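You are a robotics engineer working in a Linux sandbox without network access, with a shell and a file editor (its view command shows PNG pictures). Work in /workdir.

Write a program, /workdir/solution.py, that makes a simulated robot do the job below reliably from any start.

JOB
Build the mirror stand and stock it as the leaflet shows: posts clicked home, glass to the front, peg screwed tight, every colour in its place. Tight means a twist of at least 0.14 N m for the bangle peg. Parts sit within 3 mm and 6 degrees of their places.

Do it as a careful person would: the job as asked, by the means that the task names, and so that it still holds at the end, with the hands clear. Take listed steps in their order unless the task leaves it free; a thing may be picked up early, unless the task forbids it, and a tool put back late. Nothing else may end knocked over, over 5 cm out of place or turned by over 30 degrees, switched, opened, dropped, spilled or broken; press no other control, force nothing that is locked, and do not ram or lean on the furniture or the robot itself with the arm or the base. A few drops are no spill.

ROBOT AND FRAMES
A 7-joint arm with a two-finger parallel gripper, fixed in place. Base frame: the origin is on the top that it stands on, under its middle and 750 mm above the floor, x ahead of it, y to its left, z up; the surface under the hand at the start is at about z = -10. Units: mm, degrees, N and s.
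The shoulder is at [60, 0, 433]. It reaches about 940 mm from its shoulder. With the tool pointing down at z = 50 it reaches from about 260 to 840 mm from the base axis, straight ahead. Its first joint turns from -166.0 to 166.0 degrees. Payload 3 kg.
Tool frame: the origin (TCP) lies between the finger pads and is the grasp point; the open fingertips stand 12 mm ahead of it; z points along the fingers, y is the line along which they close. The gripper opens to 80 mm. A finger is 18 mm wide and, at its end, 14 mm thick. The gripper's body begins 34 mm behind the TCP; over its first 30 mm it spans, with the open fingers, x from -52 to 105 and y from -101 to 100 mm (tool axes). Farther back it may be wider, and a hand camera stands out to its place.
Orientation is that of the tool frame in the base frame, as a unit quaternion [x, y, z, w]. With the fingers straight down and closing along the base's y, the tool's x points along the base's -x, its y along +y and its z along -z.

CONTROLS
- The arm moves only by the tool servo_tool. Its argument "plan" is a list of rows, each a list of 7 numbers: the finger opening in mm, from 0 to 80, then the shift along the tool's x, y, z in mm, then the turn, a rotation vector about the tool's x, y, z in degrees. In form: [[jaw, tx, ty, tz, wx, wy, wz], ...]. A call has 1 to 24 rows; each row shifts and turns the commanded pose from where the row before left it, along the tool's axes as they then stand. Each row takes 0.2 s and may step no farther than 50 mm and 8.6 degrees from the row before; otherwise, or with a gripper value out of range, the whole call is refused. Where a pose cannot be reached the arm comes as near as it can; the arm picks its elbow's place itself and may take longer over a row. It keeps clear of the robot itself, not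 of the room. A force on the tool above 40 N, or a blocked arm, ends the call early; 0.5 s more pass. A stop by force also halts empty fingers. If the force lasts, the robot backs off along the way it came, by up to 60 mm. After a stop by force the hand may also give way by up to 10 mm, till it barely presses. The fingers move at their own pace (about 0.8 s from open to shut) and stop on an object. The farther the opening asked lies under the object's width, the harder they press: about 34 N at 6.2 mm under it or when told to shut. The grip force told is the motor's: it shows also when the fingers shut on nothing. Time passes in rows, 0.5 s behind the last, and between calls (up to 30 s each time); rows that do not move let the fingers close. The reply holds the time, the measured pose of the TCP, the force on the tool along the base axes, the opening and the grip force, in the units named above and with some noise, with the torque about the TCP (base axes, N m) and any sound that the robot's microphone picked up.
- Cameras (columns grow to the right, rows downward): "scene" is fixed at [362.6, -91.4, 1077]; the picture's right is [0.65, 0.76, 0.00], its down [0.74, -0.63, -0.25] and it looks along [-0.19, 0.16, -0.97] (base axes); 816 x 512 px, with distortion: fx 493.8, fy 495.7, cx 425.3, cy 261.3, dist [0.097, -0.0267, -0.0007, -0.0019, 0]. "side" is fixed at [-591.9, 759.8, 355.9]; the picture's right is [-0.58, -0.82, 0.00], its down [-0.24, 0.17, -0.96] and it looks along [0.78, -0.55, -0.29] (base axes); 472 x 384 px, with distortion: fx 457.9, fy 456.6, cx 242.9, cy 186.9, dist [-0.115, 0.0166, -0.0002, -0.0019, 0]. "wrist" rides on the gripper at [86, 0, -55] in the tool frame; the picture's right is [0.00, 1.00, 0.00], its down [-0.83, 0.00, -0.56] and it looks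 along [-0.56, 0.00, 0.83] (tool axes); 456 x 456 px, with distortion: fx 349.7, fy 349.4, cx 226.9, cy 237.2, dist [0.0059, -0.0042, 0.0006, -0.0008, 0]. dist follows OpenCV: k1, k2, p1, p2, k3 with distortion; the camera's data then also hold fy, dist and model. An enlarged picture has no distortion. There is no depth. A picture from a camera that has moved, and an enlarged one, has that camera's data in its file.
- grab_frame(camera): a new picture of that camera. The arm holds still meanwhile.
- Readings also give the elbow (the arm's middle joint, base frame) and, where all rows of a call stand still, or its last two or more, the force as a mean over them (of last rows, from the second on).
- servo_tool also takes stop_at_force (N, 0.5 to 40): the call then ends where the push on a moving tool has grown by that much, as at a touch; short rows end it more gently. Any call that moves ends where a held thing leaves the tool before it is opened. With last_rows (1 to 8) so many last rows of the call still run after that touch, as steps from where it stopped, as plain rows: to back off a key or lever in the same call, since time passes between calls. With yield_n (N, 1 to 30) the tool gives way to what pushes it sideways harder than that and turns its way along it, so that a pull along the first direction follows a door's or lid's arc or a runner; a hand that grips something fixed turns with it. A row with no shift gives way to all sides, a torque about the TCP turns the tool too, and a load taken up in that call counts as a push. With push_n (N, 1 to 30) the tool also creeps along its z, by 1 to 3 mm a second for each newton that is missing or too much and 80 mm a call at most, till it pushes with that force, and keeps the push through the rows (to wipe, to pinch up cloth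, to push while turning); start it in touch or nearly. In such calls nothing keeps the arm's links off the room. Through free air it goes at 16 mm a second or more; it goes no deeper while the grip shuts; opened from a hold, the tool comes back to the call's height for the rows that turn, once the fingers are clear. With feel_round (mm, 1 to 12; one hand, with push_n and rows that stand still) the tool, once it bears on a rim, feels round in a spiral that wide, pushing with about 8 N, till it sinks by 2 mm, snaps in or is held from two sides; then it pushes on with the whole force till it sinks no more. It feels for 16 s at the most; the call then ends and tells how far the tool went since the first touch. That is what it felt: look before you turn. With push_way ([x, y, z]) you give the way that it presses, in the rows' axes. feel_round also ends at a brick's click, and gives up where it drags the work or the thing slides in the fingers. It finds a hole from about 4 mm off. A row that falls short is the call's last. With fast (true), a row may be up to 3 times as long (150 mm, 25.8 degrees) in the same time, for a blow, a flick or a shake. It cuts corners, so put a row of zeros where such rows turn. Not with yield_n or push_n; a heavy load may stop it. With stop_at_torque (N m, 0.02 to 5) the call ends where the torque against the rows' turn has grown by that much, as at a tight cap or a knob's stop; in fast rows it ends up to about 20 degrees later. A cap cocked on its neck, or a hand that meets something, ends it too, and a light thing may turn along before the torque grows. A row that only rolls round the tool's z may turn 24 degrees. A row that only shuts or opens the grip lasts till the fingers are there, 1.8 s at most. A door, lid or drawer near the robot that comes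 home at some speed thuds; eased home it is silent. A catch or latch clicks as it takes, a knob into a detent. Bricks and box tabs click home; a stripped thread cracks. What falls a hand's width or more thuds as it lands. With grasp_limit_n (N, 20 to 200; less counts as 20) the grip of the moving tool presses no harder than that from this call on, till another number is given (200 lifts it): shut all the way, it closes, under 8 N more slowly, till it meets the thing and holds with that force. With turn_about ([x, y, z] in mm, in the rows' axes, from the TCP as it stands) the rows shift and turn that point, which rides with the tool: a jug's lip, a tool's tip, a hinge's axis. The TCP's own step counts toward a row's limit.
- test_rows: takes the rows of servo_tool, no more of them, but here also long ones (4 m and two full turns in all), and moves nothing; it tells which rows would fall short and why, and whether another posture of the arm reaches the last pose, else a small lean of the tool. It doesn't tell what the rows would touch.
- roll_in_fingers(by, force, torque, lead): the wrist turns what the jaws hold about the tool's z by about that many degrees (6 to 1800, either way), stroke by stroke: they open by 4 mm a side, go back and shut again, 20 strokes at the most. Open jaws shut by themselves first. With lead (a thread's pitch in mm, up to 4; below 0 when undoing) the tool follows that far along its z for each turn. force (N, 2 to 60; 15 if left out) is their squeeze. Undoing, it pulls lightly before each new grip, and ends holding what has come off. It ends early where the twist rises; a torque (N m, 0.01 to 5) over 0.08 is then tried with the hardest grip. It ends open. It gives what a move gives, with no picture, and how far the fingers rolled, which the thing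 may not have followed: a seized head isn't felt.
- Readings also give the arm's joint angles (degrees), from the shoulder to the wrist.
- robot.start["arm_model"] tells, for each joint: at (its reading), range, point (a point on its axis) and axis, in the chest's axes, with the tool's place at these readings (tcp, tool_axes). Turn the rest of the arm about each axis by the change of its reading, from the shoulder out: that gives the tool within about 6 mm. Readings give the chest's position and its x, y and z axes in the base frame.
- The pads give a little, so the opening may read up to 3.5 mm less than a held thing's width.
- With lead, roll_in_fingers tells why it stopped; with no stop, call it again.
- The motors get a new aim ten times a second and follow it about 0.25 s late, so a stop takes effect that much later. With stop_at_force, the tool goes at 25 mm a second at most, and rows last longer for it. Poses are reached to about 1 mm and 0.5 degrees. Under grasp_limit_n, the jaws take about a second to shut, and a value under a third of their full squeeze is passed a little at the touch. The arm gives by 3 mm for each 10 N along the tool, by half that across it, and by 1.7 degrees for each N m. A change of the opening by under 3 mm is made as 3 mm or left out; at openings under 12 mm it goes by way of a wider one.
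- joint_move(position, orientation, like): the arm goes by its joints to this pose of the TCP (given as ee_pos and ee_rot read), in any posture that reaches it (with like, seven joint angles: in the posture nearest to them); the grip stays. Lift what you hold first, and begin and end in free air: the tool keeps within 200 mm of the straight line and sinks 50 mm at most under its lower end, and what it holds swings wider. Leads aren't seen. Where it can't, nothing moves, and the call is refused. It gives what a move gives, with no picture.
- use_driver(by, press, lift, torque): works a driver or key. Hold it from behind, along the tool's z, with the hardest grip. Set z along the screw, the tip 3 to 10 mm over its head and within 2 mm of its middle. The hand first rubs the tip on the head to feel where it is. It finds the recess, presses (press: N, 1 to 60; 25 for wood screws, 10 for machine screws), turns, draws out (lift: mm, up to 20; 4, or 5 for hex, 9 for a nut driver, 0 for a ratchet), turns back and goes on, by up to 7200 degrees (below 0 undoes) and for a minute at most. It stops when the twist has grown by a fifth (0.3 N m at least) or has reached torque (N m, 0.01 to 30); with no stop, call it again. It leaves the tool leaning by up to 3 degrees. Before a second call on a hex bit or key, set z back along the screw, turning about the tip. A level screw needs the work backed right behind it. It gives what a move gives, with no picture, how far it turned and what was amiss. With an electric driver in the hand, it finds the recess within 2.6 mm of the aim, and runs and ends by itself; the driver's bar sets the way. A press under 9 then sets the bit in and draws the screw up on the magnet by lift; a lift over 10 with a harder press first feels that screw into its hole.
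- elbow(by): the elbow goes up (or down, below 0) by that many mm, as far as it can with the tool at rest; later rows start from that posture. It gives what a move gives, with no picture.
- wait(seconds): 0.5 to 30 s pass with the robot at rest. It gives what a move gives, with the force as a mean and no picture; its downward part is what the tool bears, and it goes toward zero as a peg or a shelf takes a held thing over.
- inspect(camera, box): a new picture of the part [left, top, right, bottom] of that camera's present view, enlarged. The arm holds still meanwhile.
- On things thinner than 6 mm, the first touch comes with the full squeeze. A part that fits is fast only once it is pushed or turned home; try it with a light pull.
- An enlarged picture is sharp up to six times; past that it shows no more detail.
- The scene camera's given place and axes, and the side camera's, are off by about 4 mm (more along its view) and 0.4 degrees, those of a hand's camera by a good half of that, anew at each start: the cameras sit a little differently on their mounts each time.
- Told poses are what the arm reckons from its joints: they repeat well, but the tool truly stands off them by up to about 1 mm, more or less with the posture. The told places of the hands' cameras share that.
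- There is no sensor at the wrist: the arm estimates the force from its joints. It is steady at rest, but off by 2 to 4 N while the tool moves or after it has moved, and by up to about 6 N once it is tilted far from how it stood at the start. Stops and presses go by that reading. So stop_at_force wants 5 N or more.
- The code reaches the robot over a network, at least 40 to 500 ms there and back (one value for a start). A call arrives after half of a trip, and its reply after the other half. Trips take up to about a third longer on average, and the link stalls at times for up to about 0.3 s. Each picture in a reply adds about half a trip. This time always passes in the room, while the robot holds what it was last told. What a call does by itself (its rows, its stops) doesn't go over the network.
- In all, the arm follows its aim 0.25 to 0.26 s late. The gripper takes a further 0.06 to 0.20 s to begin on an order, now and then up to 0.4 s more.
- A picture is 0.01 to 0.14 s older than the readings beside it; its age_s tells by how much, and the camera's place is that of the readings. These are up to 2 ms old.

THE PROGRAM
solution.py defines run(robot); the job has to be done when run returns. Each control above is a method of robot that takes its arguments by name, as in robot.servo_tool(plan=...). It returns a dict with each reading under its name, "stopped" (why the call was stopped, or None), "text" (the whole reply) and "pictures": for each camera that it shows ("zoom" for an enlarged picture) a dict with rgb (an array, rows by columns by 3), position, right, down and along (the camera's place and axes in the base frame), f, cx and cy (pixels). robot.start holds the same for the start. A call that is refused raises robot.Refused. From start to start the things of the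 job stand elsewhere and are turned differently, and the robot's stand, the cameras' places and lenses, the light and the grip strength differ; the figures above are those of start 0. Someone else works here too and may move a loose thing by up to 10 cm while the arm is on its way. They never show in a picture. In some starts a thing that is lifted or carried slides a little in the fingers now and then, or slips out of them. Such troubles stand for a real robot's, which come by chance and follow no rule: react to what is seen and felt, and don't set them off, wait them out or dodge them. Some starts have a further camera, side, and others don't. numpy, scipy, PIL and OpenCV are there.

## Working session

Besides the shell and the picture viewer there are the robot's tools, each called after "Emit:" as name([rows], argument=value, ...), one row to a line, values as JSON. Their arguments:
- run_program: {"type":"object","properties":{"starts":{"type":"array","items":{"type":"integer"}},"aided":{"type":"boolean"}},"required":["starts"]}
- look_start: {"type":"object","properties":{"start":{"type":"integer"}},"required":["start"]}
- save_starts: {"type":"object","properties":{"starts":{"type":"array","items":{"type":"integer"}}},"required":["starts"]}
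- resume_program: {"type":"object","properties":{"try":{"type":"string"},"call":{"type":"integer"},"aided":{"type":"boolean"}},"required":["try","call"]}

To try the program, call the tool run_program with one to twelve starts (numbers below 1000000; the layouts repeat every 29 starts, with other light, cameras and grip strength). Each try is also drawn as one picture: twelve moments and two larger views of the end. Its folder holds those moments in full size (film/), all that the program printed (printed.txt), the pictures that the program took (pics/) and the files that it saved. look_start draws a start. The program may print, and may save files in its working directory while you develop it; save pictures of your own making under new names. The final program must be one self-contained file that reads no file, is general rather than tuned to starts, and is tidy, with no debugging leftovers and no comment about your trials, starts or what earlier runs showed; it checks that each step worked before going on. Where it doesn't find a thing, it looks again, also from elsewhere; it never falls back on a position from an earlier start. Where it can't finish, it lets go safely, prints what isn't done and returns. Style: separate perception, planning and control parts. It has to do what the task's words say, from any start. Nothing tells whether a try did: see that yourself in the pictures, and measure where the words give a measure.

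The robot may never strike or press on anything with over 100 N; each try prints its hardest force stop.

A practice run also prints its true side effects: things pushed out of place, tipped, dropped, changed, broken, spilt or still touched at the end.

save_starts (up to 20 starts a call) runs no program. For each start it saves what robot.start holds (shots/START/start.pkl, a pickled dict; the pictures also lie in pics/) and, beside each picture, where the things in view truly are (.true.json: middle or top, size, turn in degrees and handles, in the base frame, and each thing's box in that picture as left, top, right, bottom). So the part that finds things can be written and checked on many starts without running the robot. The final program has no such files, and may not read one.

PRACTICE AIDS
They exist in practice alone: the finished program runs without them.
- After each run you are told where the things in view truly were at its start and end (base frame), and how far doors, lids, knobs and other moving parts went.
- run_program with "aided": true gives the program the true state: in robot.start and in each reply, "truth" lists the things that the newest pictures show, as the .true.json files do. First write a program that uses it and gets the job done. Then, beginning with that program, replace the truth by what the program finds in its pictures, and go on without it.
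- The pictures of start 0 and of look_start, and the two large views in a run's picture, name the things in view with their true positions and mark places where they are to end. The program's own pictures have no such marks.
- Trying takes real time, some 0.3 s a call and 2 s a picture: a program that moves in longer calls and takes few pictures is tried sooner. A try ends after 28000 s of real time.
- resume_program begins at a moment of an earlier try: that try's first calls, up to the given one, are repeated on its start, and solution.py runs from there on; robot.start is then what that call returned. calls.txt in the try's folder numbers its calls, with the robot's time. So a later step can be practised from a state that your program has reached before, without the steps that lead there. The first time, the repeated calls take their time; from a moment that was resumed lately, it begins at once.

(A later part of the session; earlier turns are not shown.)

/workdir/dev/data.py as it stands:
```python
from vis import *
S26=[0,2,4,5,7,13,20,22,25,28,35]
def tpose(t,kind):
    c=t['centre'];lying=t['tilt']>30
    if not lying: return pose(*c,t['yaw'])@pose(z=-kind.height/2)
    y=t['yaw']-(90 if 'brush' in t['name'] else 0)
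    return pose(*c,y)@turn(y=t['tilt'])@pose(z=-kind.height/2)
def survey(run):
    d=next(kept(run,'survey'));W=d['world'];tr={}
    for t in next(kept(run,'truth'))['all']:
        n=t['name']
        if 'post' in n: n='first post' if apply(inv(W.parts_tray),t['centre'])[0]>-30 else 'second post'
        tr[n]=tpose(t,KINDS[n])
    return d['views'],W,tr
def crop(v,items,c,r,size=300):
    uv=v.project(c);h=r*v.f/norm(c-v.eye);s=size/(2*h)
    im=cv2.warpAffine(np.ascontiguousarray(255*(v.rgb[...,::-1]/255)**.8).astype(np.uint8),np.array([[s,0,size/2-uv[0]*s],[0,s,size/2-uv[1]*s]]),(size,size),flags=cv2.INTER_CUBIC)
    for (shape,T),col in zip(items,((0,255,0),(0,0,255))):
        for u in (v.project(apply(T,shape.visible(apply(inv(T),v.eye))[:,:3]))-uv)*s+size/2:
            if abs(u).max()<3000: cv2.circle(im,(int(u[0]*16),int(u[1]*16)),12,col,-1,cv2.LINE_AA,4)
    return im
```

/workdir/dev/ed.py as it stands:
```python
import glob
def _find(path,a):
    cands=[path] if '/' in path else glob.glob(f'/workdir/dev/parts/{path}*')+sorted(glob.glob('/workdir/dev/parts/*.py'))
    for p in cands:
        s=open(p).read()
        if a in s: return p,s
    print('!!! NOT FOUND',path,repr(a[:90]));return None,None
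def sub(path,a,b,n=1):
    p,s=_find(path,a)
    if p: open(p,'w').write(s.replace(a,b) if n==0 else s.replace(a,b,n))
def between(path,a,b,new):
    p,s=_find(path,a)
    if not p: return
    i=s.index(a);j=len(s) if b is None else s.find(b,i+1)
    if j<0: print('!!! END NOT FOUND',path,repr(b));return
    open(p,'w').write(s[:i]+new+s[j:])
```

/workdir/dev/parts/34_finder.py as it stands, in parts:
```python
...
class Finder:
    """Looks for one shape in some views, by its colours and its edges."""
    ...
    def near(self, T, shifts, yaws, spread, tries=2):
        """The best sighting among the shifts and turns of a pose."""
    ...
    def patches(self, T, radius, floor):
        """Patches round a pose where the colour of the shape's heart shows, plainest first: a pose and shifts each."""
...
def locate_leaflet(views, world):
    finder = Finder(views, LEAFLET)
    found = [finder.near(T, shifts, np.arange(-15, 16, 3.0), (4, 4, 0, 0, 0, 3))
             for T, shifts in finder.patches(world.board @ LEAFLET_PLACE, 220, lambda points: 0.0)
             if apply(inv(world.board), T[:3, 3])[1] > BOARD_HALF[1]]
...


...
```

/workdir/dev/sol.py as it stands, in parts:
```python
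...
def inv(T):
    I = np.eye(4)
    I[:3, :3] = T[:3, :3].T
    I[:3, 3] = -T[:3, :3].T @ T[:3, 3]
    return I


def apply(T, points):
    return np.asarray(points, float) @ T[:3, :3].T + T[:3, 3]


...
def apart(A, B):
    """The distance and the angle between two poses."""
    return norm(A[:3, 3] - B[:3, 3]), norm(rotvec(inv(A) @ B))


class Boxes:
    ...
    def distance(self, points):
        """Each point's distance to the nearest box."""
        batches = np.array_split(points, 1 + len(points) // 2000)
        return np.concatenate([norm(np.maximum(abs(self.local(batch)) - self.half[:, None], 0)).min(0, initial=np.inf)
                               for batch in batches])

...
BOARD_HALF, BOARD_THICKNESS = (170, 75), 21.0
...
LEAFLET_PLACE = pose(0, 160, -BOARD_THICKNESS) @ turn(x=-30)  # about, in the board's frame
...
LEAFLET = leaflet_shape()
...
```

```bash
cd /workdir/dev && wc -l parts/*.py && cat parts/62_eyes.py
```

```text
   273 parts/10_geom.py
   486 parts/20_kit.py
   405 parts/30_view.py
    49 parts/32_layout.py
   141 parts/34_finder.py
   124 parts/50_plan.py
   350 parts/52_plan2.py
   148 parts/54_slide.py
   148 parts/60_control.py
   226 parts/62_eyes.py
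   273 parts/64_hand.py
   117 parts/70_job.py
  2740 total


class Scout:
    """Moves the arm about in free air and keeps the world up to date with what the cameras show."""

    def __init__(self, arm, world):
        self.arm, self.world = arm, world
        self.load = Boxes()  # what the hand holds, in the tool's frame
        self.target = None  # where the tool was last sent

    def travel(self, q, onward=()):
        """Brings the tool to where a posture has it, with the arm so that it can go on to the further poses."""
        arm, world = self.arm, self.world
        hand = PALM + finger_boxes(max(arm.jaw, arm.width))
        ends = [arm_frames(q)[0, 7], *onward]
        self.target, planned = ends[-1], solve_joints(ends[-1][None], q)[0]
        for by_joints in (False, True):
            path = plan_path(world, arm.joints, q, hand, self.load)
            if path is None:
                keep('nopath', world=world, a=arm.joints, b=q, hand=hand, load=self.load)
                raise Setback("there is no free way for the arm")
            tools = [*arm_frames(path[::2])[:, 7], *ends]
            if by_joints:
                for leg, roomy in legs(world, path, hand + self.load):
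                    (arm.swing if roomy else arm.follow)(leg)
            elif comes_through(world, arm.joints, tools, planned) and arm.reaches(tools):
                arm.follow(path)
                if comes_through(world, arm.joints, ends, planned):
                    return
        log('by joints', q, arm.joints)
        if apart(arm.told, ends[0])[0] > 8 or (onward and not arm.reaches(onward)):
            raise Setback("the arm does not reach there")

    def look_round(self, points, distance, count, margin, slant=25.0, ignore=()):
        """Pictures of some points from several sides."""
        views = []
        for _ in range(count):
            q = plan_view(self.world, self.arm.joints, points, distance, [v.T for v in views], slant, self.load, ignore)
            if q is not None:
                self.travel(q)
                if self.arm.jaw < 80 and not len(self.load.T):
                    self.arm.set_jaw(80)
                views.append(self.arm.look(points, margin))
                views[-1].blinds += self.load.at(views[-1].tool)
        if not views:
            raise Setback("there is no place to look from")
        return views

    def withdraw(self):
        """Takes the hand up and clear of everything."""
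        return self.world.board is None or bool(self.look_over(self.world.board[:3, 3], 1))

    def find_layout(self):
        """Finds the board and the trays roughly, with the arm held high at one heading after another."""
        arm, world = self.arm, self.world
        arm.move(raised(arm.tool, max(0.0, 400 - arm.tool[2, 3])))
        table = TableMap()
        side = np.sign(arm.tool[1, 3]) or 1
        for heading in (85, 30, -30, -85, 0):
            arm.take_posture(np.array([side * heading, -20, 0, 120, 0, 102, 0.0]))
            for camera in ("scene", "wrist"):
                table.add(arm.overview(camera))
            poses, shown = table.layout()
            log('layout', shown)
            if shown > 0.7:
                break
        if shown < 0.4:
            raise Setback("the board and the trays are not to be seen")
        world.board, world.parts_tray, world.stock_tray = poses
        world.room = world.board.copy()

    def measure_board(self):
        """Finds the board exactly, and calibrates the arm and its camera on it."""
        arm, world = self.arm, self.world
        points = apply(world.board, [(x, y, 0) for x in (-170, 0, 170) for y in (-75, 0, 75)])
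        for distance in (300, 360):
            views = self.look_round(points, distance, 6, 25)
            fingers = [arm.look(apply(arm.tool, [(0, side * 45, 2)]), 24) for side in (-1, 1)]
            for view in fingers:
                view.blinds = Boxes()
            keep('calibration', views=views, fingers=fingers, board=world.board)
            calibration, world.board = calibrate(views, fingers, world.board)
            if calibration is not None:
                break
        else:
            raise Setback("the board does not show clearly")
        arm.calibration, arm.cast = calibration, np.median([view.white[1:] for view in views], 0)
        for view in views:
            calibration.place(view)
        log('board', world.board[:3, 3], yaw_of(world.board))
        world.room = world.board.copy()
        for tray in (world.parts_tray, world.stock_tray):
            tray[2, 3] = world.table + TRAY_FLOOR
        return views

    def look_over(self, centre, count=3):
        """Wide pictures of the table round a point."""
        points = disc_grid(160, 110) + (*centre[:2], self.world.table + 36)
        return self.look_round(points, 400, count, 150, 20)

    def measure_tray(self, rough, shape):
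        views = []
        for _ in range(2):
            views += self.look_over(rough[:3, 3])
            score, tray = locate_tray(views, shape, rough)
            log('tray', score)
            if score > LIKELY:
                return tray, views
        raise Setback("a tray does not show clearly")

    def measure_leaflet(self, views):
        """Finds the leaflet; as long as it is not found, all the room where it may stand is avoided."""
        world = self.world
        points = apply(world.board @ LEAFLET_PLACE, [(x, -40, z) for x in (0, 125, 250) for z in (40, 120)])
        for _ in range(2):
            views += self.look_round(points, 400, 1, 200, 45)
            score, leaflet = locate_leaflet(views, world)
            log('leaflet', score)
            if score > SURE:
                world.leaflet = leaflet
                return

    def survey(self):
        """Finds the board, the leaflet, the trays and the parts that show plainly."""
        world = self.world
        self.find_layout()
        views = self.measure_board()
        self.measure_leaflet(views)
        world.stock_tray, stock_views = self.measure_tray(world.stock_tray, STOCK_TRAY)
        world.parts_tray, parts_views = self.measure_tray(world.parts_tray, PARTS_TRAY)
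        views += stock_views + parts_views
        keep('survey', views=views, world=world)
        for part in world.parts.values():
            part.last_place = (world.parts_tray if part.kind in (POST, MIRROR, RAIL, PEG) else world.stock_tray)[:3, 3]
            self.spot(part, views, part.last_place, SURE)
        return True

    def spot(self, part, views, centre, least, radius=330):
        """Takes a part's pose from the views if it shows well enough; gives the best sighting anyway."""
        score, T = locate(views, self.world, part, centre, radius)
        log('spot', part.name, score, None if T is None else np.array([apply(T, part.kind.middle), T[:3, 2]]).ravel())
        if score > least:
            part.T = T
        return score, T

    def review(self, views):
        """Brings the trays and the loose parts that some views show up to date."""
        world = self.world
        for tray, shape in ((world.parts_tray, PARTS_TRAY), (world.stock_tray, STOCK_TRAY)):
            score, T = locate_tray(views, shape, tray, 110)
            if score > SURE and apart(T, tray)[0] > 3:
                log('tray moved', score, *apart(T, tray))
                tray[:] = T
        for part in world.parts.values():
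            if part.T is not None and not part.placed:
                part.last_place, part.T = part.middle, relocate(views, world, part)

    def find_lost(self):
        """Searches for every part whose place is not known: round where it was last, then all over the table."""
        world = self.world
        stops = apply(world.board, [(0, 0, 0), (330, 60, 0), (500, -150, 0), (0, -220, 0), (-500, -150, 0), (-330, 60, 0)])
        while lost := [part for part in world.parts.values() if part.T is None]:
            part = lost[0]
            centres = [part.last_place] + sorted(stops, key=lambda stop: norm(stop - part.last_place))
            for least, centre in itertools.product((SURE, LIKELY), centres):
                views = self.look_over(centre)
                keep('search', views=views, world=world, name=part.name)
                self.review(views)
                score, T = self.spot(part, views, centre, SURE)
                if part.T is None and score > 0.3:
                    views += self.look_round(part.kind.shape.boxes.at(T).corners(), 260, 2, 45)
                    self.spot(part, views, apply(T, part.kind.middle), least, 100)
                for other in lost[1:]:
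                    if other.T is None:
                        self.spot(other, views, centre, SURE)
                if part.T is not None:
                    break
            else:
                raise Setback(f"the {part.name} is not to be found")

    def track_board(self, part):
        """Brings the board's pose up to date by a look at a part's seat, from elsewhere if it does not show."""
        world, boxes = self.world, part.kind.shape.boxes
        points = apply(world.seat(part).T, boxes.corners() * (1, 1, 0))
        view = self.arm.look(points, 70)
        blinds = world.loose_on_board() + (Boxes() if part.T is None else boxes.at(part.T))
        board, score = fit_board([view], world, (blinds + self.load.at(view.tool)).grown(1.0), points.mean(0))
        log('board', score, board[:3, 3] - world.board[:3, 3], yaw_of(inv(world.board) @ board))
        keep('seat', view=view, T=board, T0=world.board, blinds=blinds, shape=world.assembly())
        if score > 0.45:
            world.move_board(board)
        else:
            self.find_board()

    def find_board(self):
        """Brings the board's pose up to date by wide views, even if it has slid far."""
        world = self.world
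        views = self.look_round(BOARD.boxes.at(world.board).corners(), 340, 3, 110)
        board, score = fit_board(views, world, world.loose_on_board().grown(1.0), world.board[:3, 3], 120, 36)
        log('board again', score, board[:3, 3] - world.board[:3, 3], yaw_of(inv(world.board) @ board))
        if score > 0.4:
            world.move_board(board)

    def check(self, part, seat=None):
        """Looks at a part from where the hand is and takes its pose from that; tells whether it is there."""
        view = self.arm.look(part.kind.shape.boxes.at(part.T).corners())
        T = fit_closely(view, part, self.world.obstacles(part).grown(-0.5), seat)
        if T is None:
            part.missed_at.append(part.middle)
            part.lose()
        part.T = T
        return T is not None

    def inspect_work(self):
        """Looks at the board from several sides; a part that is not in its place any more counts as lost."""
        world = self.world
        placed = [part for part in world.parts.values() if part.placed]
        views = self.look_round(np.array([part.middle for part in placed]), 340, 3, 70, 35, placed)
        board, score = fit_board(views, world, world.loose_on_board().grown(1.0), world.board[:3, 3])
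        if score > 0.4:
            world.move_board(board)
        keep('final', views=views, world=world)
        for part in placed:
            if part.kind not in (POST, PEG, RACK, HOLDER) and relocate(views, world, part, 0.3) is None:
                part.lose()
        return True
```

```bash
cd /workdir/dev && cat parts/70_job.py && cat build.py && cat dev.py && cat cfg.json
```

```text
# ======================================================================= the job


class Job:
    def __init__(self, robot):
        self.arm, self.world = Arm(robot), World()
        self.scout = Scout(self.arm, self.world)
        self.fitter = Fitter(self.arm, self.world, self.scout)
        self.slides = []  # the poses of the things that were slid, with their shifts
        self.pressed = set()  # the parts that have been pressed home in vain since they were last taken

    def next_move(self, parts):
        """Of a step's open parts, the first that is easy to move, else the least hard."""
        plans = []
        for part in parts:
            plans.append((*plan_move(self.world, part, self.world.seat(part)), part))
            if plans[-1][0] < DETOUR + 1:
                break
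        return min(plans, key=first)[1:]

    def free_one(self, parts):
        slide = next(filter(None, (plan_freeing(self.world, part) for part in parts)), None)
        if slide is None:
            raise Setback(f"there is no way to move the {parts[0].name}")
        log('== slide', slide.T[:3, 3], slide.by)
        self.slides.append((slide.T, self.fitter.slide(slide)))

    def work_on(self, parts):
        for part in parts:
            if self.world.depth_in_seat(part, part.T) and part.kind is PEG:
                return self.fitter.screw_home(part)
            if self.world.depth_in_seat(part, part.T) and part.kind is not BANGLE and part not in self.pressed:
                self.pressed.add(part)
                return self.fitter.press_home(part)
        take, give, seat, part = self.next_move(parts)
        if take is None:
            return self.free_one(parts)
        log('==', part.name, take.cost, give.cost, 'lean', take.grasp.lean, take.grasp.T[:3, 3], 'h', give.height, take.q, give.q)
        self.pressed.discard(part)
        self.fitter.pick(part, take)
        return self.fitter.put(give, seat)

    def open_parts(self, names):
        return [self.world.parts[name] for name in names if not self.world.parts[name].placed]

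    def advance(self, names):
        """Does the next thing that a step needs; tells whether there was nothing left."""
        self.scout.find_lost()
        parts = self.open_parts(names)
        if parts:
            mark(self)
            self.work_on(parts)
        return not parts

    def make_room(self):
        slide = plan_board_slide(self.world)
        if slide:
            self.fitter.slide(slide)
        return True

    def put_trays_back(self):
        """Slides a tray back that was slid aside; tells whether none is left that can be."""
        for tray in (self.world.parts_tray, self.world.stock_tray):
            back = -sum((by for T, by in self.slides if T is tray), np.zeros(3))
            for by in np.outer((0.95, 0.8, 0.65, 0.5), back) if norm(back) > 25 else ():
                slide = Slide(tray, by)
                if slides_freely(self.world, slide) and plan_hand(self.world, slide):
                    self.slides.append((tray, self.fitter.slide(slide)))
                    return False
        return True

    def persist(self, tries, action, *arguments):
        """Repeats an action till it tells that it is through, recovering from setbacks."""
        for _ in range(tries):
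            try:
                if action(*arguments):
                    return True
            except Setback as setback:
                print("Setback:", setback)
                self.recover(setback)
        return False

    def recover(self, setback):
        """Gets the hand empty, and keeps in mind where things went wrong."""
        fitter = self.fitter
        self.arm.set_jaw(self.arm.jaw)
        if not fitter.has_dropped() and self.scout.target is not None and not isinstance(setback, Moved):
            self.world.mishaps.append(self.scout.target)
        if fitter.part is not None:
            fitter.set_down()

    def do(self):
        if not self.persist(3, self.scout.survey):
            raise Setback("not all things on the table could be made out")
        self.persist(2, self.make_room)
        for _ in range(3):
            for names in STEPS:
                if not self.persist(10 + 5 * len(names), self.advance, names):
                    raise Setback("a step does not work out")
            self.persist(6, self.put_trays_back)
            self.persist(3, self.scout.inspect_work)
            if not self.open_parts(KINDS):
                return


def run(robot):
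    job = Job(robot)
    try:
        job.do()
    except Setback as setback:
        print("Stopping:", setback)
        job.persist(6, job.put_trays_back)
        job.persist(3, job.scout.withdraw)
    left = [part.name for part in job.open_parts(KINDS)]
    print("Not done: " + ", ".join(left) if left else "The mirror stand is built and stocked.")
import glob,sys
src=''.join(open(f).read() for f in sorted(glob.glob('/workdir/dev/parts/*.py')))
open('/workdir/dev/sol.py','w').write(src+'\nnp.set_printoptions(precision=2,suppress=True,linewidth=200)\nVERBOSE=[1]\ndef log(*a):\n    if VERBOSE: print(*[round(float(x),2) if isinstance(x,(float,np.floating)) else x for x in a])\ndef keep(*a,**k): pass\n')
if len(sys.argv)>1:
    extra='' if sys.argv[1]=='final' else '\n\n'+''.join(open('/workdir/dev/'+a).read() for a in sys.argv[1:])
    open('/workdir/solution.py','w').write(src+extra)
# ---- dev only
import pickle,time,os,sys,json
np.set_printoptions(precision=2,suppress=True,linewidth=200)
CFG=json.load(open('/workdir/dev/cfg.json'))
KEPT=[];STATE={'n':0,'truth':[]};T0=time.time()
def log(*a): print(f"[{STATE['n']}]",*[round(float(x),2) if isinstance(x,(float,np.floating)) else x for x in a])
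def plain(o):
    if isinstance(o,View): return dict(_v=1,told=o.told,tool=o.tool,joints=o.joints,T=o.T,f=o.f,centre=o.centre,png=cv2.imencode('.png',o.rgb.astype(np.uint8))[1],blinds=plain(o.blinds))
    if isinstance(o,Boxes): return dict(_b=1,T=o.T,half=o.half)
    if isinstance(o,Shape): return dict(_s=1,rows=o.edges.rows,boxes=plain(o.boxes))
    if isinstance(o,World): return dict(_w=1,f={k:v for k,v in o.__dict__.items() if k!='parts'},p={n:{k:v for k,v in p.__dict__.items() if k!='kind'} for n,p in o.parts.items()})
    if isinstance(o,(list,tuple)): return [plain(x) for x in o]
    return copy.deepcopy(o)
def keep(tag,**k):
    with open('kept.pkl','ab') as f: pickle.dump(dict(tag=tag,n=STATE['n'],truth=STATE['truth'],**{a:plain(b) for a,b in k.items()}),f)
def mark(job):
    if STATE.get('last')==STATE['n'] and not STATE.get('end'): raise KeyboardInterrupt
    STATE['last']=STATE['n']
    log('MARK',round(time.time()-T0),'s');keep('mark',world=job.world,mount=job.arm.calibration.__dict__,jaw=job.arm.jaw)
_call=Arm.call
def call(self,control,**k):
    STATE['n']+=1
    try: r=_call(self,control,**k)
    except Setback as e: STATE['n']-=1;log('refused',np.array(k.get('like',[])),self.joints,str(e)[24:120]);raise
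    with open('calls.pkl','ab') as f: pickle.dump((STATE['n'],control,k,{a:b for a,b in r.items() if a not in ('pictures','text')}),f)
    if r.get('truth') and 'job' in STATE:
        STATE['truth']=r['truth'];f=STATE['job'].fitter;held=f.part.name.replace('first','grooved').replace('second','grooved') if f.part else None
        if 'ee_pos' in r:
          near=sorted([t for t in r['truth'] if t['name']==held],key=lambda t:norm(np.array(t['centre'])-r['ee_pos']))
          if near and norm(np.array(near[0]['centre'])-r['ee_pos'])<110:
            c=apply(inv(self.told),near[0]['centre']);o=STATE.get('inhand')
            if o is None or o[0]!=held: STATE['inhand']=(held,c)
            elif norm(c-o[1])>2.6 and self.jaw==0: log('TRUE SLIDE',held,c-o[1]);STATE['inhand']=(held,c)
          if not held: STATE['inhand']=None
          for t in r['truth']:
            if 'post' in t['name']: continue
            o=STATE.setdefault('where',{}).get(t['name']);STATE['where'][t['name']]=None if t['name']==held else t['centre']
            if o is not None and t['name']!=held and norm(np.array(o)-t['centre'])>4: log('TRUE MOVE',t['name'],o,t['centre'],t['tilt'],'tcp',r['ee_pos'])
          if held: STATE.setdefault('where',{})[held]=None
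    extra={a:b for a,b in r.items() if not a.startswith('stopped in row') and a not in ('taken','stops so far','every row is in reach') and 'joints allow' not in a and 'times; it' not in a and a not in ('stopped','text','clock','ee_pos','ee_rot','force','mean force','torque','grip_width','grip_force','joint angles','elbow','truth','pictures','chest position','chest axes')}
    if extra or (r['stopped'] and 'as much as' not in r['stopped']): log('  <',control,extra,r['stopped'] if r['stopped'] and 'as much as' not in r['stopped'] else '')
    return r
Arm.call=call
if CFG.get('aided'):
    SEEN={}
    _look=Arm.look
    def look(self,*a):
        v=_look(self,*a);SEEN.update({(t['name'],str(t['centre']) if 'post' in t['name'] else ''):t for t in STATE['truth']});return v
    Arm.look=look
    _survey=Scout.survey
    def survey(self): _survey(self);keep('truth',all=list(SEEN.values()));return True
    Scout.survey=survey
if 'run' in globals(): _run=run
else: _run=lambda robot: Job(robot).do()
_rec=Job.recover
def rec(self,s):
    _rec(self,s);STATE['sb']=STATE.get('sb',0)+(not isinstance(s,Moved))
    if STATE['sb']>=CFG.get('setbacks',4): raise KeyboardInterrupt
Job.recover=rec
_init=Job.__init__
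def init(self,robot):
    _init(self,robot);STATE['job']=self
    if CFG.get('resume'):
        path,n=CFG['resume'];STATE['n']=n
        f=open(f'/workdir/runs/{path}/kept.pkl','rb')
        while True:
            d=pickle.load(f)
            if d['tag']=='mark' and d['n']==n: break
        self.world.__dict__.update(d['world']['f'])
        for k,v in d['world']['p'].items(): self.world.parts[k].__dict__.update(v)
        for p in self.world.parts.values():
            if p.placed: p.T=self.world.seat(p).T
        self.arm.calibration.__dict__,self.arm.jaw=d['mount'],d['jaw']
        import glob
        self.arm.lenses={c:json.load(open(f'/workdir/runs/{CFG.get("first",path)}/pics/000_{c}.json'))|{'rgb':cv2.imread(f'/workdir/runs/{CFG.get("first",path)}/pics/000_{c}.png')} for c in ('wrist','scene')}
        Scout.survey=lambda self:True;self.world.room=self.world.room.copy()
Job.__init__=init
def run(robot):
    try: _run(robot)
    except (Setback,KeyboardInterrupt) as e: print('ENDED',e)
    except Exception: import traceback;print('CRASH',traceback.format_exc())
    STATE['end']=1
    job=STATE['job'];mark(job)
    if job.world.board is not None: np.save('board.npy',job.world.board)
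    print(' '*2600);print('open:',[n for n,p in job.world.parts.items() if not p.placed][:3],round(time.time()-T0),'s')
if CFG.get('script'): exec(open('/workdir/dev/'+CFG['script']).read())
{"aided":1,"setbacks":8}
```

```bash
cd /workdir/dev && cat parts/34_finder.py && cat f1.py
```

```text
CERTAIN, SURE, LIKELY = 0.66, 0.57, 0.45  # scores of a sighting
LEVEL, TILTED = (3, 3, 0.3, 0.1, 0.1, 6), (3, 3, 3, 3, 3, 6)  # how far a first guess may be off


class Finder:
    """Looks for one shape in some views, by its colours and its edges."""

    STEP = 4.0

    def __init__(self, views, shape, own=None, blinds=Boxes(), seat=None):
        self.views, self.shape, self.own, self.blinds, self.seat = views, shape, own, blinds, seat

    @classmethod
    def of(cls, part, views, world):
        return cls(views, part.kind.shape, part.colour, world.solids(part).grown(-0.5), world.seat(part).T)

    def views_of(self, T, most=4):
        """The views that show a pose best."""
        points = apply(T, self.shape.edges.points[::5] * 0.9 + 0.1 * self.shape.heart)
        shares = np.array([view.sees(points + 2 * UP, self.blinds).mean() for view in self.views])
        worth = shares * [min(view.f / norm(points.mean(0) - view.eye), 1.5) for view in self.views]
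        return [self.views[k] for k in np.argsort(-worth)[:most] if shares[k] > 0.3 and worth[k] > 0.5 * worth.max()]

    def settle(self, views, T, spread):
        """The score and the pose of the nearest fit."""
        T, fit = refine(views, self.shape, T, spread, 1.5 * self.STEP, self.blinds, 0.8)
        colour = colour_scores(views, self.shape, self.own, T, blinds=self.blinds)[0]
        seated = self.seat is not None and apart(T, self.seat)[0] < 6 and T[2, 2] > 0.9
        free = seated or box_clearance(self.shape.boxes, T, self.blinds)[0] > -4
        return free * (fit.strict_score + 0.2 * (colour - 0.8)) * ramp(colour, 0.05, 0.35), T

    def near(self, T, shifts, yaws, spread, tries=2):
        """The best sighting among the shifts and turns of a pose."""
        views, guesses = self.views_of(T), []
        for S in spun(T, yaws, self.shape.heart) if views else ():
            scores = (edge_scores(views, self.shape, S, shifts, self.STEP, most=60)
                      * colour_scores(views, self.shape, self.own, S, shifts, spots=self.shape.spots[:30]) ** 0.5)
            guesses.append((scores.max(), shifted(S, shifts[scores.argmax()])))
        guesses = sorted(guesses, key=lambda guess: -guess[0])[:tries]
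        sightings = [self.settle(self.views_of(S) or views, S, spread) for score, S in guesses if score > 0.15]
        return max(sightings, key=first, default=(0.0, None))

    def patches(self, T, radius, floor):
        """Patches round a pose where the colour of the shape's heart shows, plainest first: a pose and shifts each."""
        shape, n = self.shape, int(radius / self.STEP)
        cells = np.stack([*np.mgrid[-n:n + 1, -n:n + 1], np.zeros((2 * n + 1,) * 2)], 2)
        shifts = self.STEP * cells.reshape(-1, 3)
        shifts[:, 2] = floor(apply(T, shape.heart) + shifts)
        if len(shape.spots):
            colour = shape.colours_at(shape.heart[None], self.own)[0]
            spots = shape.spots[np.argsort(abs(norm(shape.spots - shape.heart) - 11))[:8]]
            points = apply(T, spots) + shifts[:, None]
            pixels = ((view, view.project(points)) for view in self.views)
            shown = np.sort([(sample(view.likeness(colour), uv) * view.inside(uv)).mean(1) for view, uv in pixels], 0)
        else:
            shown = np.sort([edge_scores([view], shape, T, shifts, self.STEP, most=30) for view in self.views], 0)
        shown = shown[-3:].mean(0)
        hopeful = np.flatnonzero(shown > 0.1)
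        shown[hopeful] *= self.blinds.distance(apply(T, shape.heart) + shifts[hopeful]) > 0
        for _ in range(5):
            peak = shown.argmax()
            if shown[peak] < 0.15:
                return
            away = norm((shifts - shifts[peak])[:, :2])
            reach = np.clip(norm(shape.edges.points - shape.heart).max(), 30, 110)
            labels = ndimage.label(((shown > 0.45 * shown[peak]) & (away < reach)).reshape(cells.shape[:2]))[0]
            patch = ndimage.binary_dilation(labels == labels.flat[peak], iterations=2).ravel()
            yield shifted(T, shifts[peak]), shifts[patch] - shifts[peak]
            shown[patch] = 0


def yaw_steps(shape, T, span):
    """Turns about the upright that are fine enough to search for a shape."""
    count = np.radians(span) * max(level_reach(shape, T), 35) / (1.5 * Finder.STEP)
    return np.linspace(0, span, 1 + int(count), endpoint=False)


def come_to_rest(finder, world, attitude, score, T):
    """A sighting checked against what bears the part: it rests level, unless a rim is under it."""
    shape, fixtures = finder.shape, world.fixtures()
    middle = shape.edges.points.mean(0)
    level = pose(yaw=yaw_of(T @ inv(attitude))) @ attitude
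    level = raised(shifted(level, (apply(T, middle) - apply(level, middle)) * (1, 1, 0)), world.floor(apply(T, [middle]))[0])
    options = [(score - 0.12, T), finder.settle(finder.views_of(T) or finder.views, level, LEVEL)]
    if box_clearance(shape.boxes, level, fixtures)[0] < -2.5:
        again = finder.near(raised(level, 5), disc_grid(level_reach(shape, T) / 2, 3), np.arange(-4, 5, 2), TILTED, 3)
        options += [(score - 0.03, T) for score, T in ((score, T), again) if score]
    return max(((score * ramp(box_clearance(shape.boxes, T, fixtures)[0], -16, -4), T) for score, T in options), key=first)


def sightings(views, world, part, centre, radius):
    """Scores and poses at which a part may be: in its stands, then at rest within a radius of a point."""
    kind = part.kind
    finder = Finder.of(part, views, world)
    at_home = [finder.near(home, disc_grid(4, 2), (0,), (1.5, 1.5, 0.3, 0.8, 0.8, 1.5)) for home in world.homes(part)]
    for score, T in sorted(at_home, key=first, reverse=True):
        yield 1.15 * score, T
    for attitude in kind.attitudes:
        start = shifted(attitude, (centre - apply(attitude, kind.shape.heart)) * (1, 1, 0))
        span = (0 if kind.round else kind.turns.step) if attitude[2, 2] > 0.9 else 360
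        for T, shifts in finder.patches(start, radius, world.floor):
            score, T = finder.near(T, shifts, yaw_steps(kind.shape, T, span), TILTED)
            if score > 0.25:
                score, T = come_to_rest(finder, world, attitude, score, T)
                yield score * part.credit(T) - 0.03 * (attitude is not kind.attitudes[0]), T


def locate(views, world, part, centre, radius):
    """The first certain sighting of a part, or else the best."""
    best = (0.0, None)
    for sighting in sightings(views, world, part, centre, radius):
        best = max(best, sighting, key=first)
        if best[0] > CERTAIN:
            break
    return best


def relocate(views, world, part, least=0.38):
    """A part's pose as the views show it near where it was: None if it is gone, the old one if they do not show the place."""
    finder = Finder.of(part, views, world)
    views = finder.views_of(part.T)
    if len(views) < 2:
        return part.T
    score, T = finder.settle(views, part.T, LEVEL)
    log('relocate', part.name, score, *apart(T, part.T))
    return T if score > least else None


def locate_leaflet(views, world):
    finder = Finder(views, LEAFLET)
    found = [finder.near(T, shifts, np.arange(-15, 16, 3.0), (4, 4, 0, 0, 0, 3))
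             for T, shifts in finder.patches(world.board @ LEAFLET_PLACE, 220, lambda points: 0.0)
             if apply(inv(world.board), T[:3, 3])[1] > BOARD_HALF[1]]
    return max(found, key=first, default=(0.0, None))


def locate_tray(views, shape, rough, radius=66):
    finder = Finder([view.without_shading() for view in views], shape)
    return finder.near(rough, disc_grid(radius, Finder.STEP), np.arange(-12, 12.1, 1.2), (4, 4, 0, 0, 0, 2), 3)
from data import *
import sys,time
VERBOSE.clear()
for s in sys.argv[1:]:
    try: V,W,tr=survey(s)
    except StopIteration: continue
    t0=time.time()
    sc,W.leaflet=locate_leaflet(V[:-6],W);o=f'{s} L{sc:.2f}'
    sc,W.stock_tray=locate_tray(V[-6:-3],STOCK_TRAY,W.stock_tray);o+=f' S{sc:.2f}'
    sc,W.parts_tray=locate_tray(V[-3:],PARTS_TRAY,W.parts_tray);o+=f' P{sc:.2f}'
        tray=W.parts_tray if p.kind in (POST,MIRROR,RAIL,PEG) else W.stock_tray
        sc,T=locate(V,W,p,tray[:3,3],330)
        if sc>SURE: p.T=T
        if T is None: o+=f' {n[:9]} NONE |';continue
        if 'post' in n: n=min(('first post','second post'),key=lambda n:apart(T,tr[n])[0])
        d=norm(apply(T,p.kind.middle)-apply(tr[n],p.kind.middle));a=p.kind.misfit(T,tr[n])[1]
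        if tr[n][2,2]<.5: a=min(a,180-a)
        if sc<.62 or d>3 or a>4: o+=f' {n[:3]+n.split()[-1][:2]} {sc:.2f}'+(f' !!{d:.0f}mm {a:.0f}d' if d>3 or a>4 else '')+' |'
    print(o,f'{time.time()-t0:.0f}s',flush=True)
```

```bash
cd /workdir/dev && cat parts/64_hand.py
```

```text
TIGHT, SCREW_TWIST = 0.14, 0.33  # N m
PUSH, SCREW_GRIP = 12.0, 26.0  # N
RING = np.array([pose(yaw=a)[:3, 0] for a in (0, 180, 60, 240, 120, 300)])
PROBES = (np.vstack([(0, 0, 0), 1.3 * RING]),  # level offsets at which a seat is tried; x runs along the pads
          np.vstack([(0, 0, 0), 2.6 * RING[:2], 4.4 * RING[:2], 2.6 * RING[2:], 6.2 * RING[:2]]))


class Fitter:
    """Takes parts and fits them into their seats."""

    def __init__(self, arm, world, scout):
        self.arm, self.world, self.scout = arm, world, scout
        self.part = self.grasp = None  # the part in the hand and how it is held
        self.origin = None  # the seat that it was taken from

    def hold(self, part, grasp):
        self.part, self.grasp = part, grasp
        self.scout.load = Boxes() if part is None else part.kind.shape.boxes.at(inv(grasp.T))

    def travel_to(self, tool, station):
        self.scout.target = station.tool
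        q = solve_joints(tool[None], station.q)[0]
        if np.isnan(q).any():
            raise Setback("the arm does not reach there")
        self.scout.travel(q, [blend(tool, station.tool, t) for t in (0.33, 0.67, 1)])

    def has_dropped(self):
        """Whether the part has left the fingers; it then counts as lost below the hand."""
        if self.part is None or self.arm.width > min(self.grasp.width - 3, 6):
            return False
        print(f"The {self.part.name} has slipped out of the hand.")
        self.part.last_place = self.arm.tool[:3, 3]
        self.hold(None, None)
        self.arm.set_jaw(14)
        return True

    def check_grip(self):
        if self.has_dropped():
            raise Moved("the hand is empty")

    def reach_in(self, goal):
        """Brings the empty fingers to a pose, trying to either side where they land on a rim; tells whether they got there."""
        arm, back = self.arm, unit((self.arm.tool - goal)[:3, 3])
        arm.move(shifted(goal, 24 * back), step=5, stop_at_force=9)
        for aside in (0, 0, 0.9, -0.9, 1.8, -1.8):
            away = max(apart(arm.tool, goal)[0], 16)
            for distance in (away + 7, away + 4.5, away + 2):
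                arm.move(shifted(goal @ pose(aside), distance * back))
            blocked = arm.move(goal @ pose(aside), step=3, stop_at_force=9) and apart(arm.tool, goal)[0] > 2 + abs(aside)
            log('at grasp', blocked, (inv(goal) @ arm.tool)[:3, 3], rotvec(inv(goal) @ arm.tool))
            if not blocked:
                return True
        return False

    def pick(self, part, take):
        arm = self.arm
        self.travel_to(take.clear, take)
        arm.set_jaw(take.opening)
        planned = part.T
        if not self.scout.check(part):
            raise Moved(f"the {part.name} is not where it was")
        goal = part.kind.aligned(part.T, planned) @ take.grasp.T
        if max(np.divide(apart(goal, take.tool), (3, 4))) > 1:
            raise Moved(f"the {part.name} has shifted")
        arm.move(shifted(goal, take.clear[:3, 3] - take.tool[:3, 3]))
        blocked = not self.reach_in(goal)
        if not blocked:
            arm.set_jaw(0)
            log('grip', arm.width, take.grasp.width, arm.reading['grip_force'], arm.force)
        if blocked or not -4.5 < arm.width - take.grasp.width < 3:
            arm.set_jaw(take.opening)
            arm.move(take.clear, step=12)
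            part.lose()
            raise Setback(f"the fingers did not get hold of the {part.name}")
        miss = inv(goal) @ arm.tool  # the closing fingers put right what is missed across them
        self.hold(part, Grasp(take.grasp.T @ twist([miss[0, 3], 0, miss[2, 3], 0, rotvec(miss)[1], 0]), take.grasp.width))
        self.origin, part.T, part.taken = present_seat(self.world, part, part.T), None, True
        arm.nudge((self.origin.entry + HOVER) * UP, step=10)
        self.check_grip()

    def look_at_held(self):
        kind, held = self.part.kind, inv(self.grasp.T)
        view = self.arm.look(kind.shape.boxes.at(self.arm.tool @ held).corners(), 14)
        held, score = fit_in_hand(view, kind, held)
        log('held', score, (held @ self.grasp.T)[:3, 3], rotvec(held @ self.grasp.T))
        keep('held', view=view, name=self.part.name, T=held, T0=inv(self.grasp.T))
        if score > 0.3:
            self.hold(self.part, Grasp(inv(held), self.grasp.width))

    def bring(self, give, seat):
        """Carries the held part over a seat and looks at both; gives the station and the tool's goal as they then are."""
        world, part = self.world, self.part
        for _ in range(4):
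            self.travel_to(raised(give.tool, seat.entry + HOVER - give.height), give)
            self.check_grip()
            if seat.final:
                self.scout.track_board(part)
                seat = world.seat(part)
            self.look_at_held()
            goal = part.kind.aligned(seat.T, give.tool @ inv(self.grasp.T)) @ self.grasp.T
            if max(np.divide(apart(raised(goal, seat.entry + HOVER), self.arm.tool), (4, 2.5))) < 1:
                return give, goal
            give = plan_release(world, part, self.grasp, seat)
            if give is None:
                break
        raise Setback(f"the {part.name} cannot be put there as it is held")

    def sink(self, goal, height, step):
        """Pushes down toward a height over the goal for as long as the part gives; tells how high it ends."""
        before, above = np.inf, (self.arm.tool - goal)[2, 3]
        while above > height + 1 and above < before - 0.5:
            self.check_grip()
            stopped = self.arm.nudge((height - above) * UP, step=step, stop_at_force=PUSH)
            before, above = above, (self.arm.tool - goal)[2, 3]
            log('sink', stopped, self.arm.tool[:3, 3] - goal[:3, 3], self.arm.force)
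        return above

    def insert(self, goal, seat, height, offsets):
        """Brings the held part into its seat, trying round the aim where it lands on the rim; tells whether it went in."""
        arm, foot = self.arm, inv(self.grasp.T)[:3, 3]
        for offset in apply(pose(yaw=yaw_of(goal, 1) - 90), offsets):
            arm.move(raised(goal, seat.entry + 8) @ pose(yaw=-0.8 * np.sign(yaw_of(inv(goal) @ arm.tool))))
            arm.move(raised(goal, seat.entry + 6))
            lean = (goal - arm.tool)[:3, :3] @ foot * (1, 1, 0)
            arm.move(shifted(goal, offset + lean + (seat.entry + 3) * UP))
            log('above', arm.tool[:3, 3] - goal[:3, 3] - lean, rotvec(arm.tool @ inv(goal)), arm.force)
            inside = max(height, seat.entry - 7)
            if self.sink(goal, inside, 1.3) < max(inside + 1.5, seat.entry - 4):
                self.sink(goal, max(height, min(inside, 3)), 2.5)
                return True
        arm.move(raised(goal, seat.entry + HOVER))
        return False

    def press(self, force):
        self.arm.nudge(-UP * (7 + 0.35 * force), step=0.8, stop_at_force=max(5.0, force - max(0, self.arm.force[2] - 2)))

    def put(self, give, seat):
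        arm, part = self.arm, self.part
        for offsets in PROBES:
            give, goal = self.bring(give, seat)
            arm.sounds = ""
            if self.insert(goal, seat, give.height, offsets):
                break
        else:
            raise Setback(f"the {part.name} does not go into its place")
        if not give.height:
            self.press(seat.press)
            if part.kind is POST and seat.final and not arm.sounds:
                self.press(seat.press + 6)
            log('pressed', arm.tool[:3, 3] - goal[:3, 3], arm.force, arm.sounds)
        self.check_grip()
        fast = self.screw() if seat.threaded else part.kind is not POST or bool(arm.sounds)
        arm.set_jaw(give.opening, grasp_limit_n=200)
        part.T = goal @ inv(self.grasp.T)
        self.hold(None, None)
        arm.nudge(give.clear[:3, 3] - give.tool[:3, 3], step=12)
        if seat.final:
            self.confirm(part, fast)
        else:
            self.scout.check(part)

    def confirm(self, part, fast):
        """Looks whether a part sits in its place; it is done if it has also been made fast."""
        self.scout.track_board(part)
        seat = self.world.seat(part)
        part.T = seat.T
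        if not self.scout.check(part, None if part.kind is BANGLE else seat):
            raise Setback(f"the {part.name} is not in its place")
        off, angle = part.kind.misfit(part.T, seat.T)
        part.placed = fast and (seat.threaded or (off < (2.3 if part.kind is BANGLE else 3) and angle < 4))
        log('placed', part.name, part.placed, off, angle)
        if part.placed:
            part.T = seat.T

    def press_home(self, part):
        """Presses on a part that has entered its seat; it is done if its top is then where it belongs."""
        arm, seat = self.arm, self.world.seat(part)
        station = plan_press(self.world, apply(part.T, (0, 0, part.kind.height)))
        if station is not None:
            self.travel_to(station.clear, station)
            arm.set_jaw(0)
            arm.move(raised(station.tool, 3), step=4, stop_at_force=PUSH)
            home = raised(station.tool, (seat.T - part.T)[2, 3] - TIPTOE)
            self.sink(home, 1, 1.0)
            self.press(seat.press)
            log('pressed home', (arm.tool - home)[2, 3])
            if abs(arm.tool - home)[2, 3] < 2.4:
                part.T, part.placed = seat.T, True
            arm.move(station.clear, step=12)

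    def screw_home(self, part):
        """Takes hold of the peg where it stands on its stud and screws it tight."""
        arm, seat = self.arm, self.world.seat(part)
        station = min(giving_stations(self.world, part, seat, part.kind.grasps), key=lambda s: s.cost, default=None)
        if station is not None:
            self.travel_to(station.clear, station)
            arm.set_jaw(56)
            arm.move(raised(station.tool, 2), step=4, stop_at_force=PUSH)
            arm.set_jaw(0)
            fast = self.screw()
            arm.set_jaw(56, grasp_limit_n=200)
            arm.nudge(UP * BACK, step=12)
            self.confirm(part, fast)

    def shove(self, by, stroke):
        """Moves the hand on stroke by stroke, for as long as what it pushes gives way."""
        arm, start, way = self.arm, self.arm.tool, unit(by)
        for _ in range(3 + int(1.5 * norm(by) / stroke)):
            left = norm(by) - (arm.tool - start)[:3, 3] @ way
            if left < 1.5 or norm(arm.force) > 30:
                return
            arm.nudge(min(left, stroke) * way, step=1.6, stop_at_force=20)

    def slide(self, slide):
        """Slides a thing along and looks where it is then; gives the shift that it made."""
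        arm, station, before = self.arm, slide.station, slide.T[:3, 3].copy()
        self.travel_to(station.clear, station)
        arm.set_jaw(station.opening)
        if self.reach_in(station.tool):
            arm.set_jaw(station.opening if slide.play.any() else 0)
            self.shove(slide.play + slide.by, 3.0 if slide.T is self.world.board else 36.0)
            log('slid', (arm.tool - station.tool)[:3, 3], slide.by, slide.play, arm.force, arm.width)
            self.world.slide(slide.T, slide.motion(norm((arm.tool - station.tool)[:3, 3] - slide.play) / norm(slide.by)))
            arm.set_jaw(station.opening)
            arm.nudge(-0.7 * slide.play)
        else:
            self.world.mishaps.append(station.tool)
        arm.nudge(station.clear[:3, 3] - station.tool[:3, 3], step=12)
        if slide.T is self.world.board:
            self.scout.find_board()
        else:
            self.scout.review(self.scout.look_over(slide.T[:3, 3]))
        return slide.T[:3, 3] - before

    def set_down(self):
        """Gets the hand empty: the part goes back to where it was, or to another free place."""
        world, part = self.world, self.part
        for seat in [self.origin] + resting_places(world, part, self.origin.T):
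            give = plan_release(world, part, self.grasp, seat)
            try:
                if give is not None:
                    self.put(give, seat)
            except Setback as setback:
                print("Setback:", setback)
            if self.part is None:
                return
        self.arm.nudge(UP * (world.table - self.arm.tool[2, 3]), step=3, stop_at_force=8)
        self.arm.set_jaw(np.clip(self.arm.width + 7, 14, 80), grasp_limit_n=200)
        self.hold(None, None)
        self.arm.nudge(UP * BACK, step=12)

    def screw(self):
        """Turns the peg stroke by stroke; tells whether the twist, as it falls away when the fingers open, got enough."""
        arm = self.arm
        start, turned = arm.tool, 0.0
        low, high = roll_range(start, arm.joints, self.world.obstacles())
        log('range', low, high)
        while turned < 360 * (STUD_TURNS + 3) and high > low:
            begin = yaw_of(inv(start) @ arm.tool)
            end = start @ pose(z=STUD_PITCH * min((turned + high - begin) / 360, STUD_TURNS), yaw=high)
            if arm.move(end, stop_at_torque=SCREW_TWIST, grasp_limit_n=SCREW_GRIP):
                arm.move(arm.tool @ pose(yaw=1.5))
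            turned += yaw_of(inv(start) @ arm.tool) - begin
            twisting = arm.reading["torque"][2]
            arm.set_jaw(52)
            log('stroke', turned, twisting, twisting - arm.reading["torque"][2], arm.tool[:3, 3] - start[:3, 3])
            if twisting - arm.reading["torque"][2] > 1.5 * TIGHT:
                return True
            arm.move(end @ pose(yaw=low - high))
            arm.set_jaw(0)
        return False
```

```bash
cd /workdir/dev && python3 - <<'EOF'
from ed import *
sub('62','if score > SURE and apart(T, tray)[0] > 3:','if score > LIKELY and apart(T, tray)[0] > 3:')
sub('34','def patches(self, T, radius, floor):','def patches(self, T, radius, floor, possible):')
sub('34','shown[hopeful] *= self.blinds.distance(apply(T, shape.heart) + shifts[hopeful]) > 0','shown[hopeful] *= possible(apply(T, shape.heart) + shifts[hopeful])')
sub('34','finder.patches(start, radius, world.floor):','finder.patches(start, radius, world.floor, lambda points: finder.blinds.distance(points) > 0):')
between('34','def locate_leaflet','def locate_tray','''def locate_leaflet(views, world):
    def behind_board(points):
        return apply(inv(world.board), points)[:, 1] > BOARD_HALF[1]

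    finder = Finder(views, LEAFLET)
    found = [finder.near(T, shifts, np.arange(-15, 16, 3.0), (4, 4, 0, 0, 0, 3))
             for T, shifts in finder.patches(world.board @ LEAFLET_PLACE, 220, lambda points: 0.0, behind_board)]
    return max(found, key=first, default=(0.0, None))


''')
EOF
python3 build.py; sed -n '/def locate_leaflet/,$p' parts/34_finder.py; cat /tmp/surveys; timeout 500 python3 f1.py 27.3 32.4
```

```text
def locate_leaflet(views, world):
    def behind_board(points):
        return apply(inv(world.board), points)[:, 1] > BOARD_HALF[1]

    finder = Finder(views, LEAFLET)
    found = [finder.near(T, shifts, np.arange(-15, 16, 3.0), (4, 4, 0, 0, 0, 3))
             for T, shifts in finder.patches(world.board @ LEAFLET_PLACE, 220, lambda points: 0.0, behind_board)]
    return max(found, key=first, default=(0.0, None))


def locate_tray(views, shape, rough, radius=66):
    finder = Finder([view.without_shading() for view in views], shape)
    return finder.near(rough, disc_grid(radius, Finder.STEP), np.arange(-12, 12.1, 1.2), (4, 4, 0, 0, 0, 2), 3)
26.0 26.13 26.2 26.20 26.22 26.25 26.28 26.34 26.35 26.4 26.5 26.7 27.1 27.10 27.12 27.17 27.2 27.3 27.7 27.8 30.0 30.12 30.13 30.20 30.35 30.36 32.0 32.20 32.25 32.28 32.35 32.36 32.4 32.42
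27.3 L0.69 S0.64 P0.66 13s
32.4 L0.73 S0.68 P0.66 18s
```

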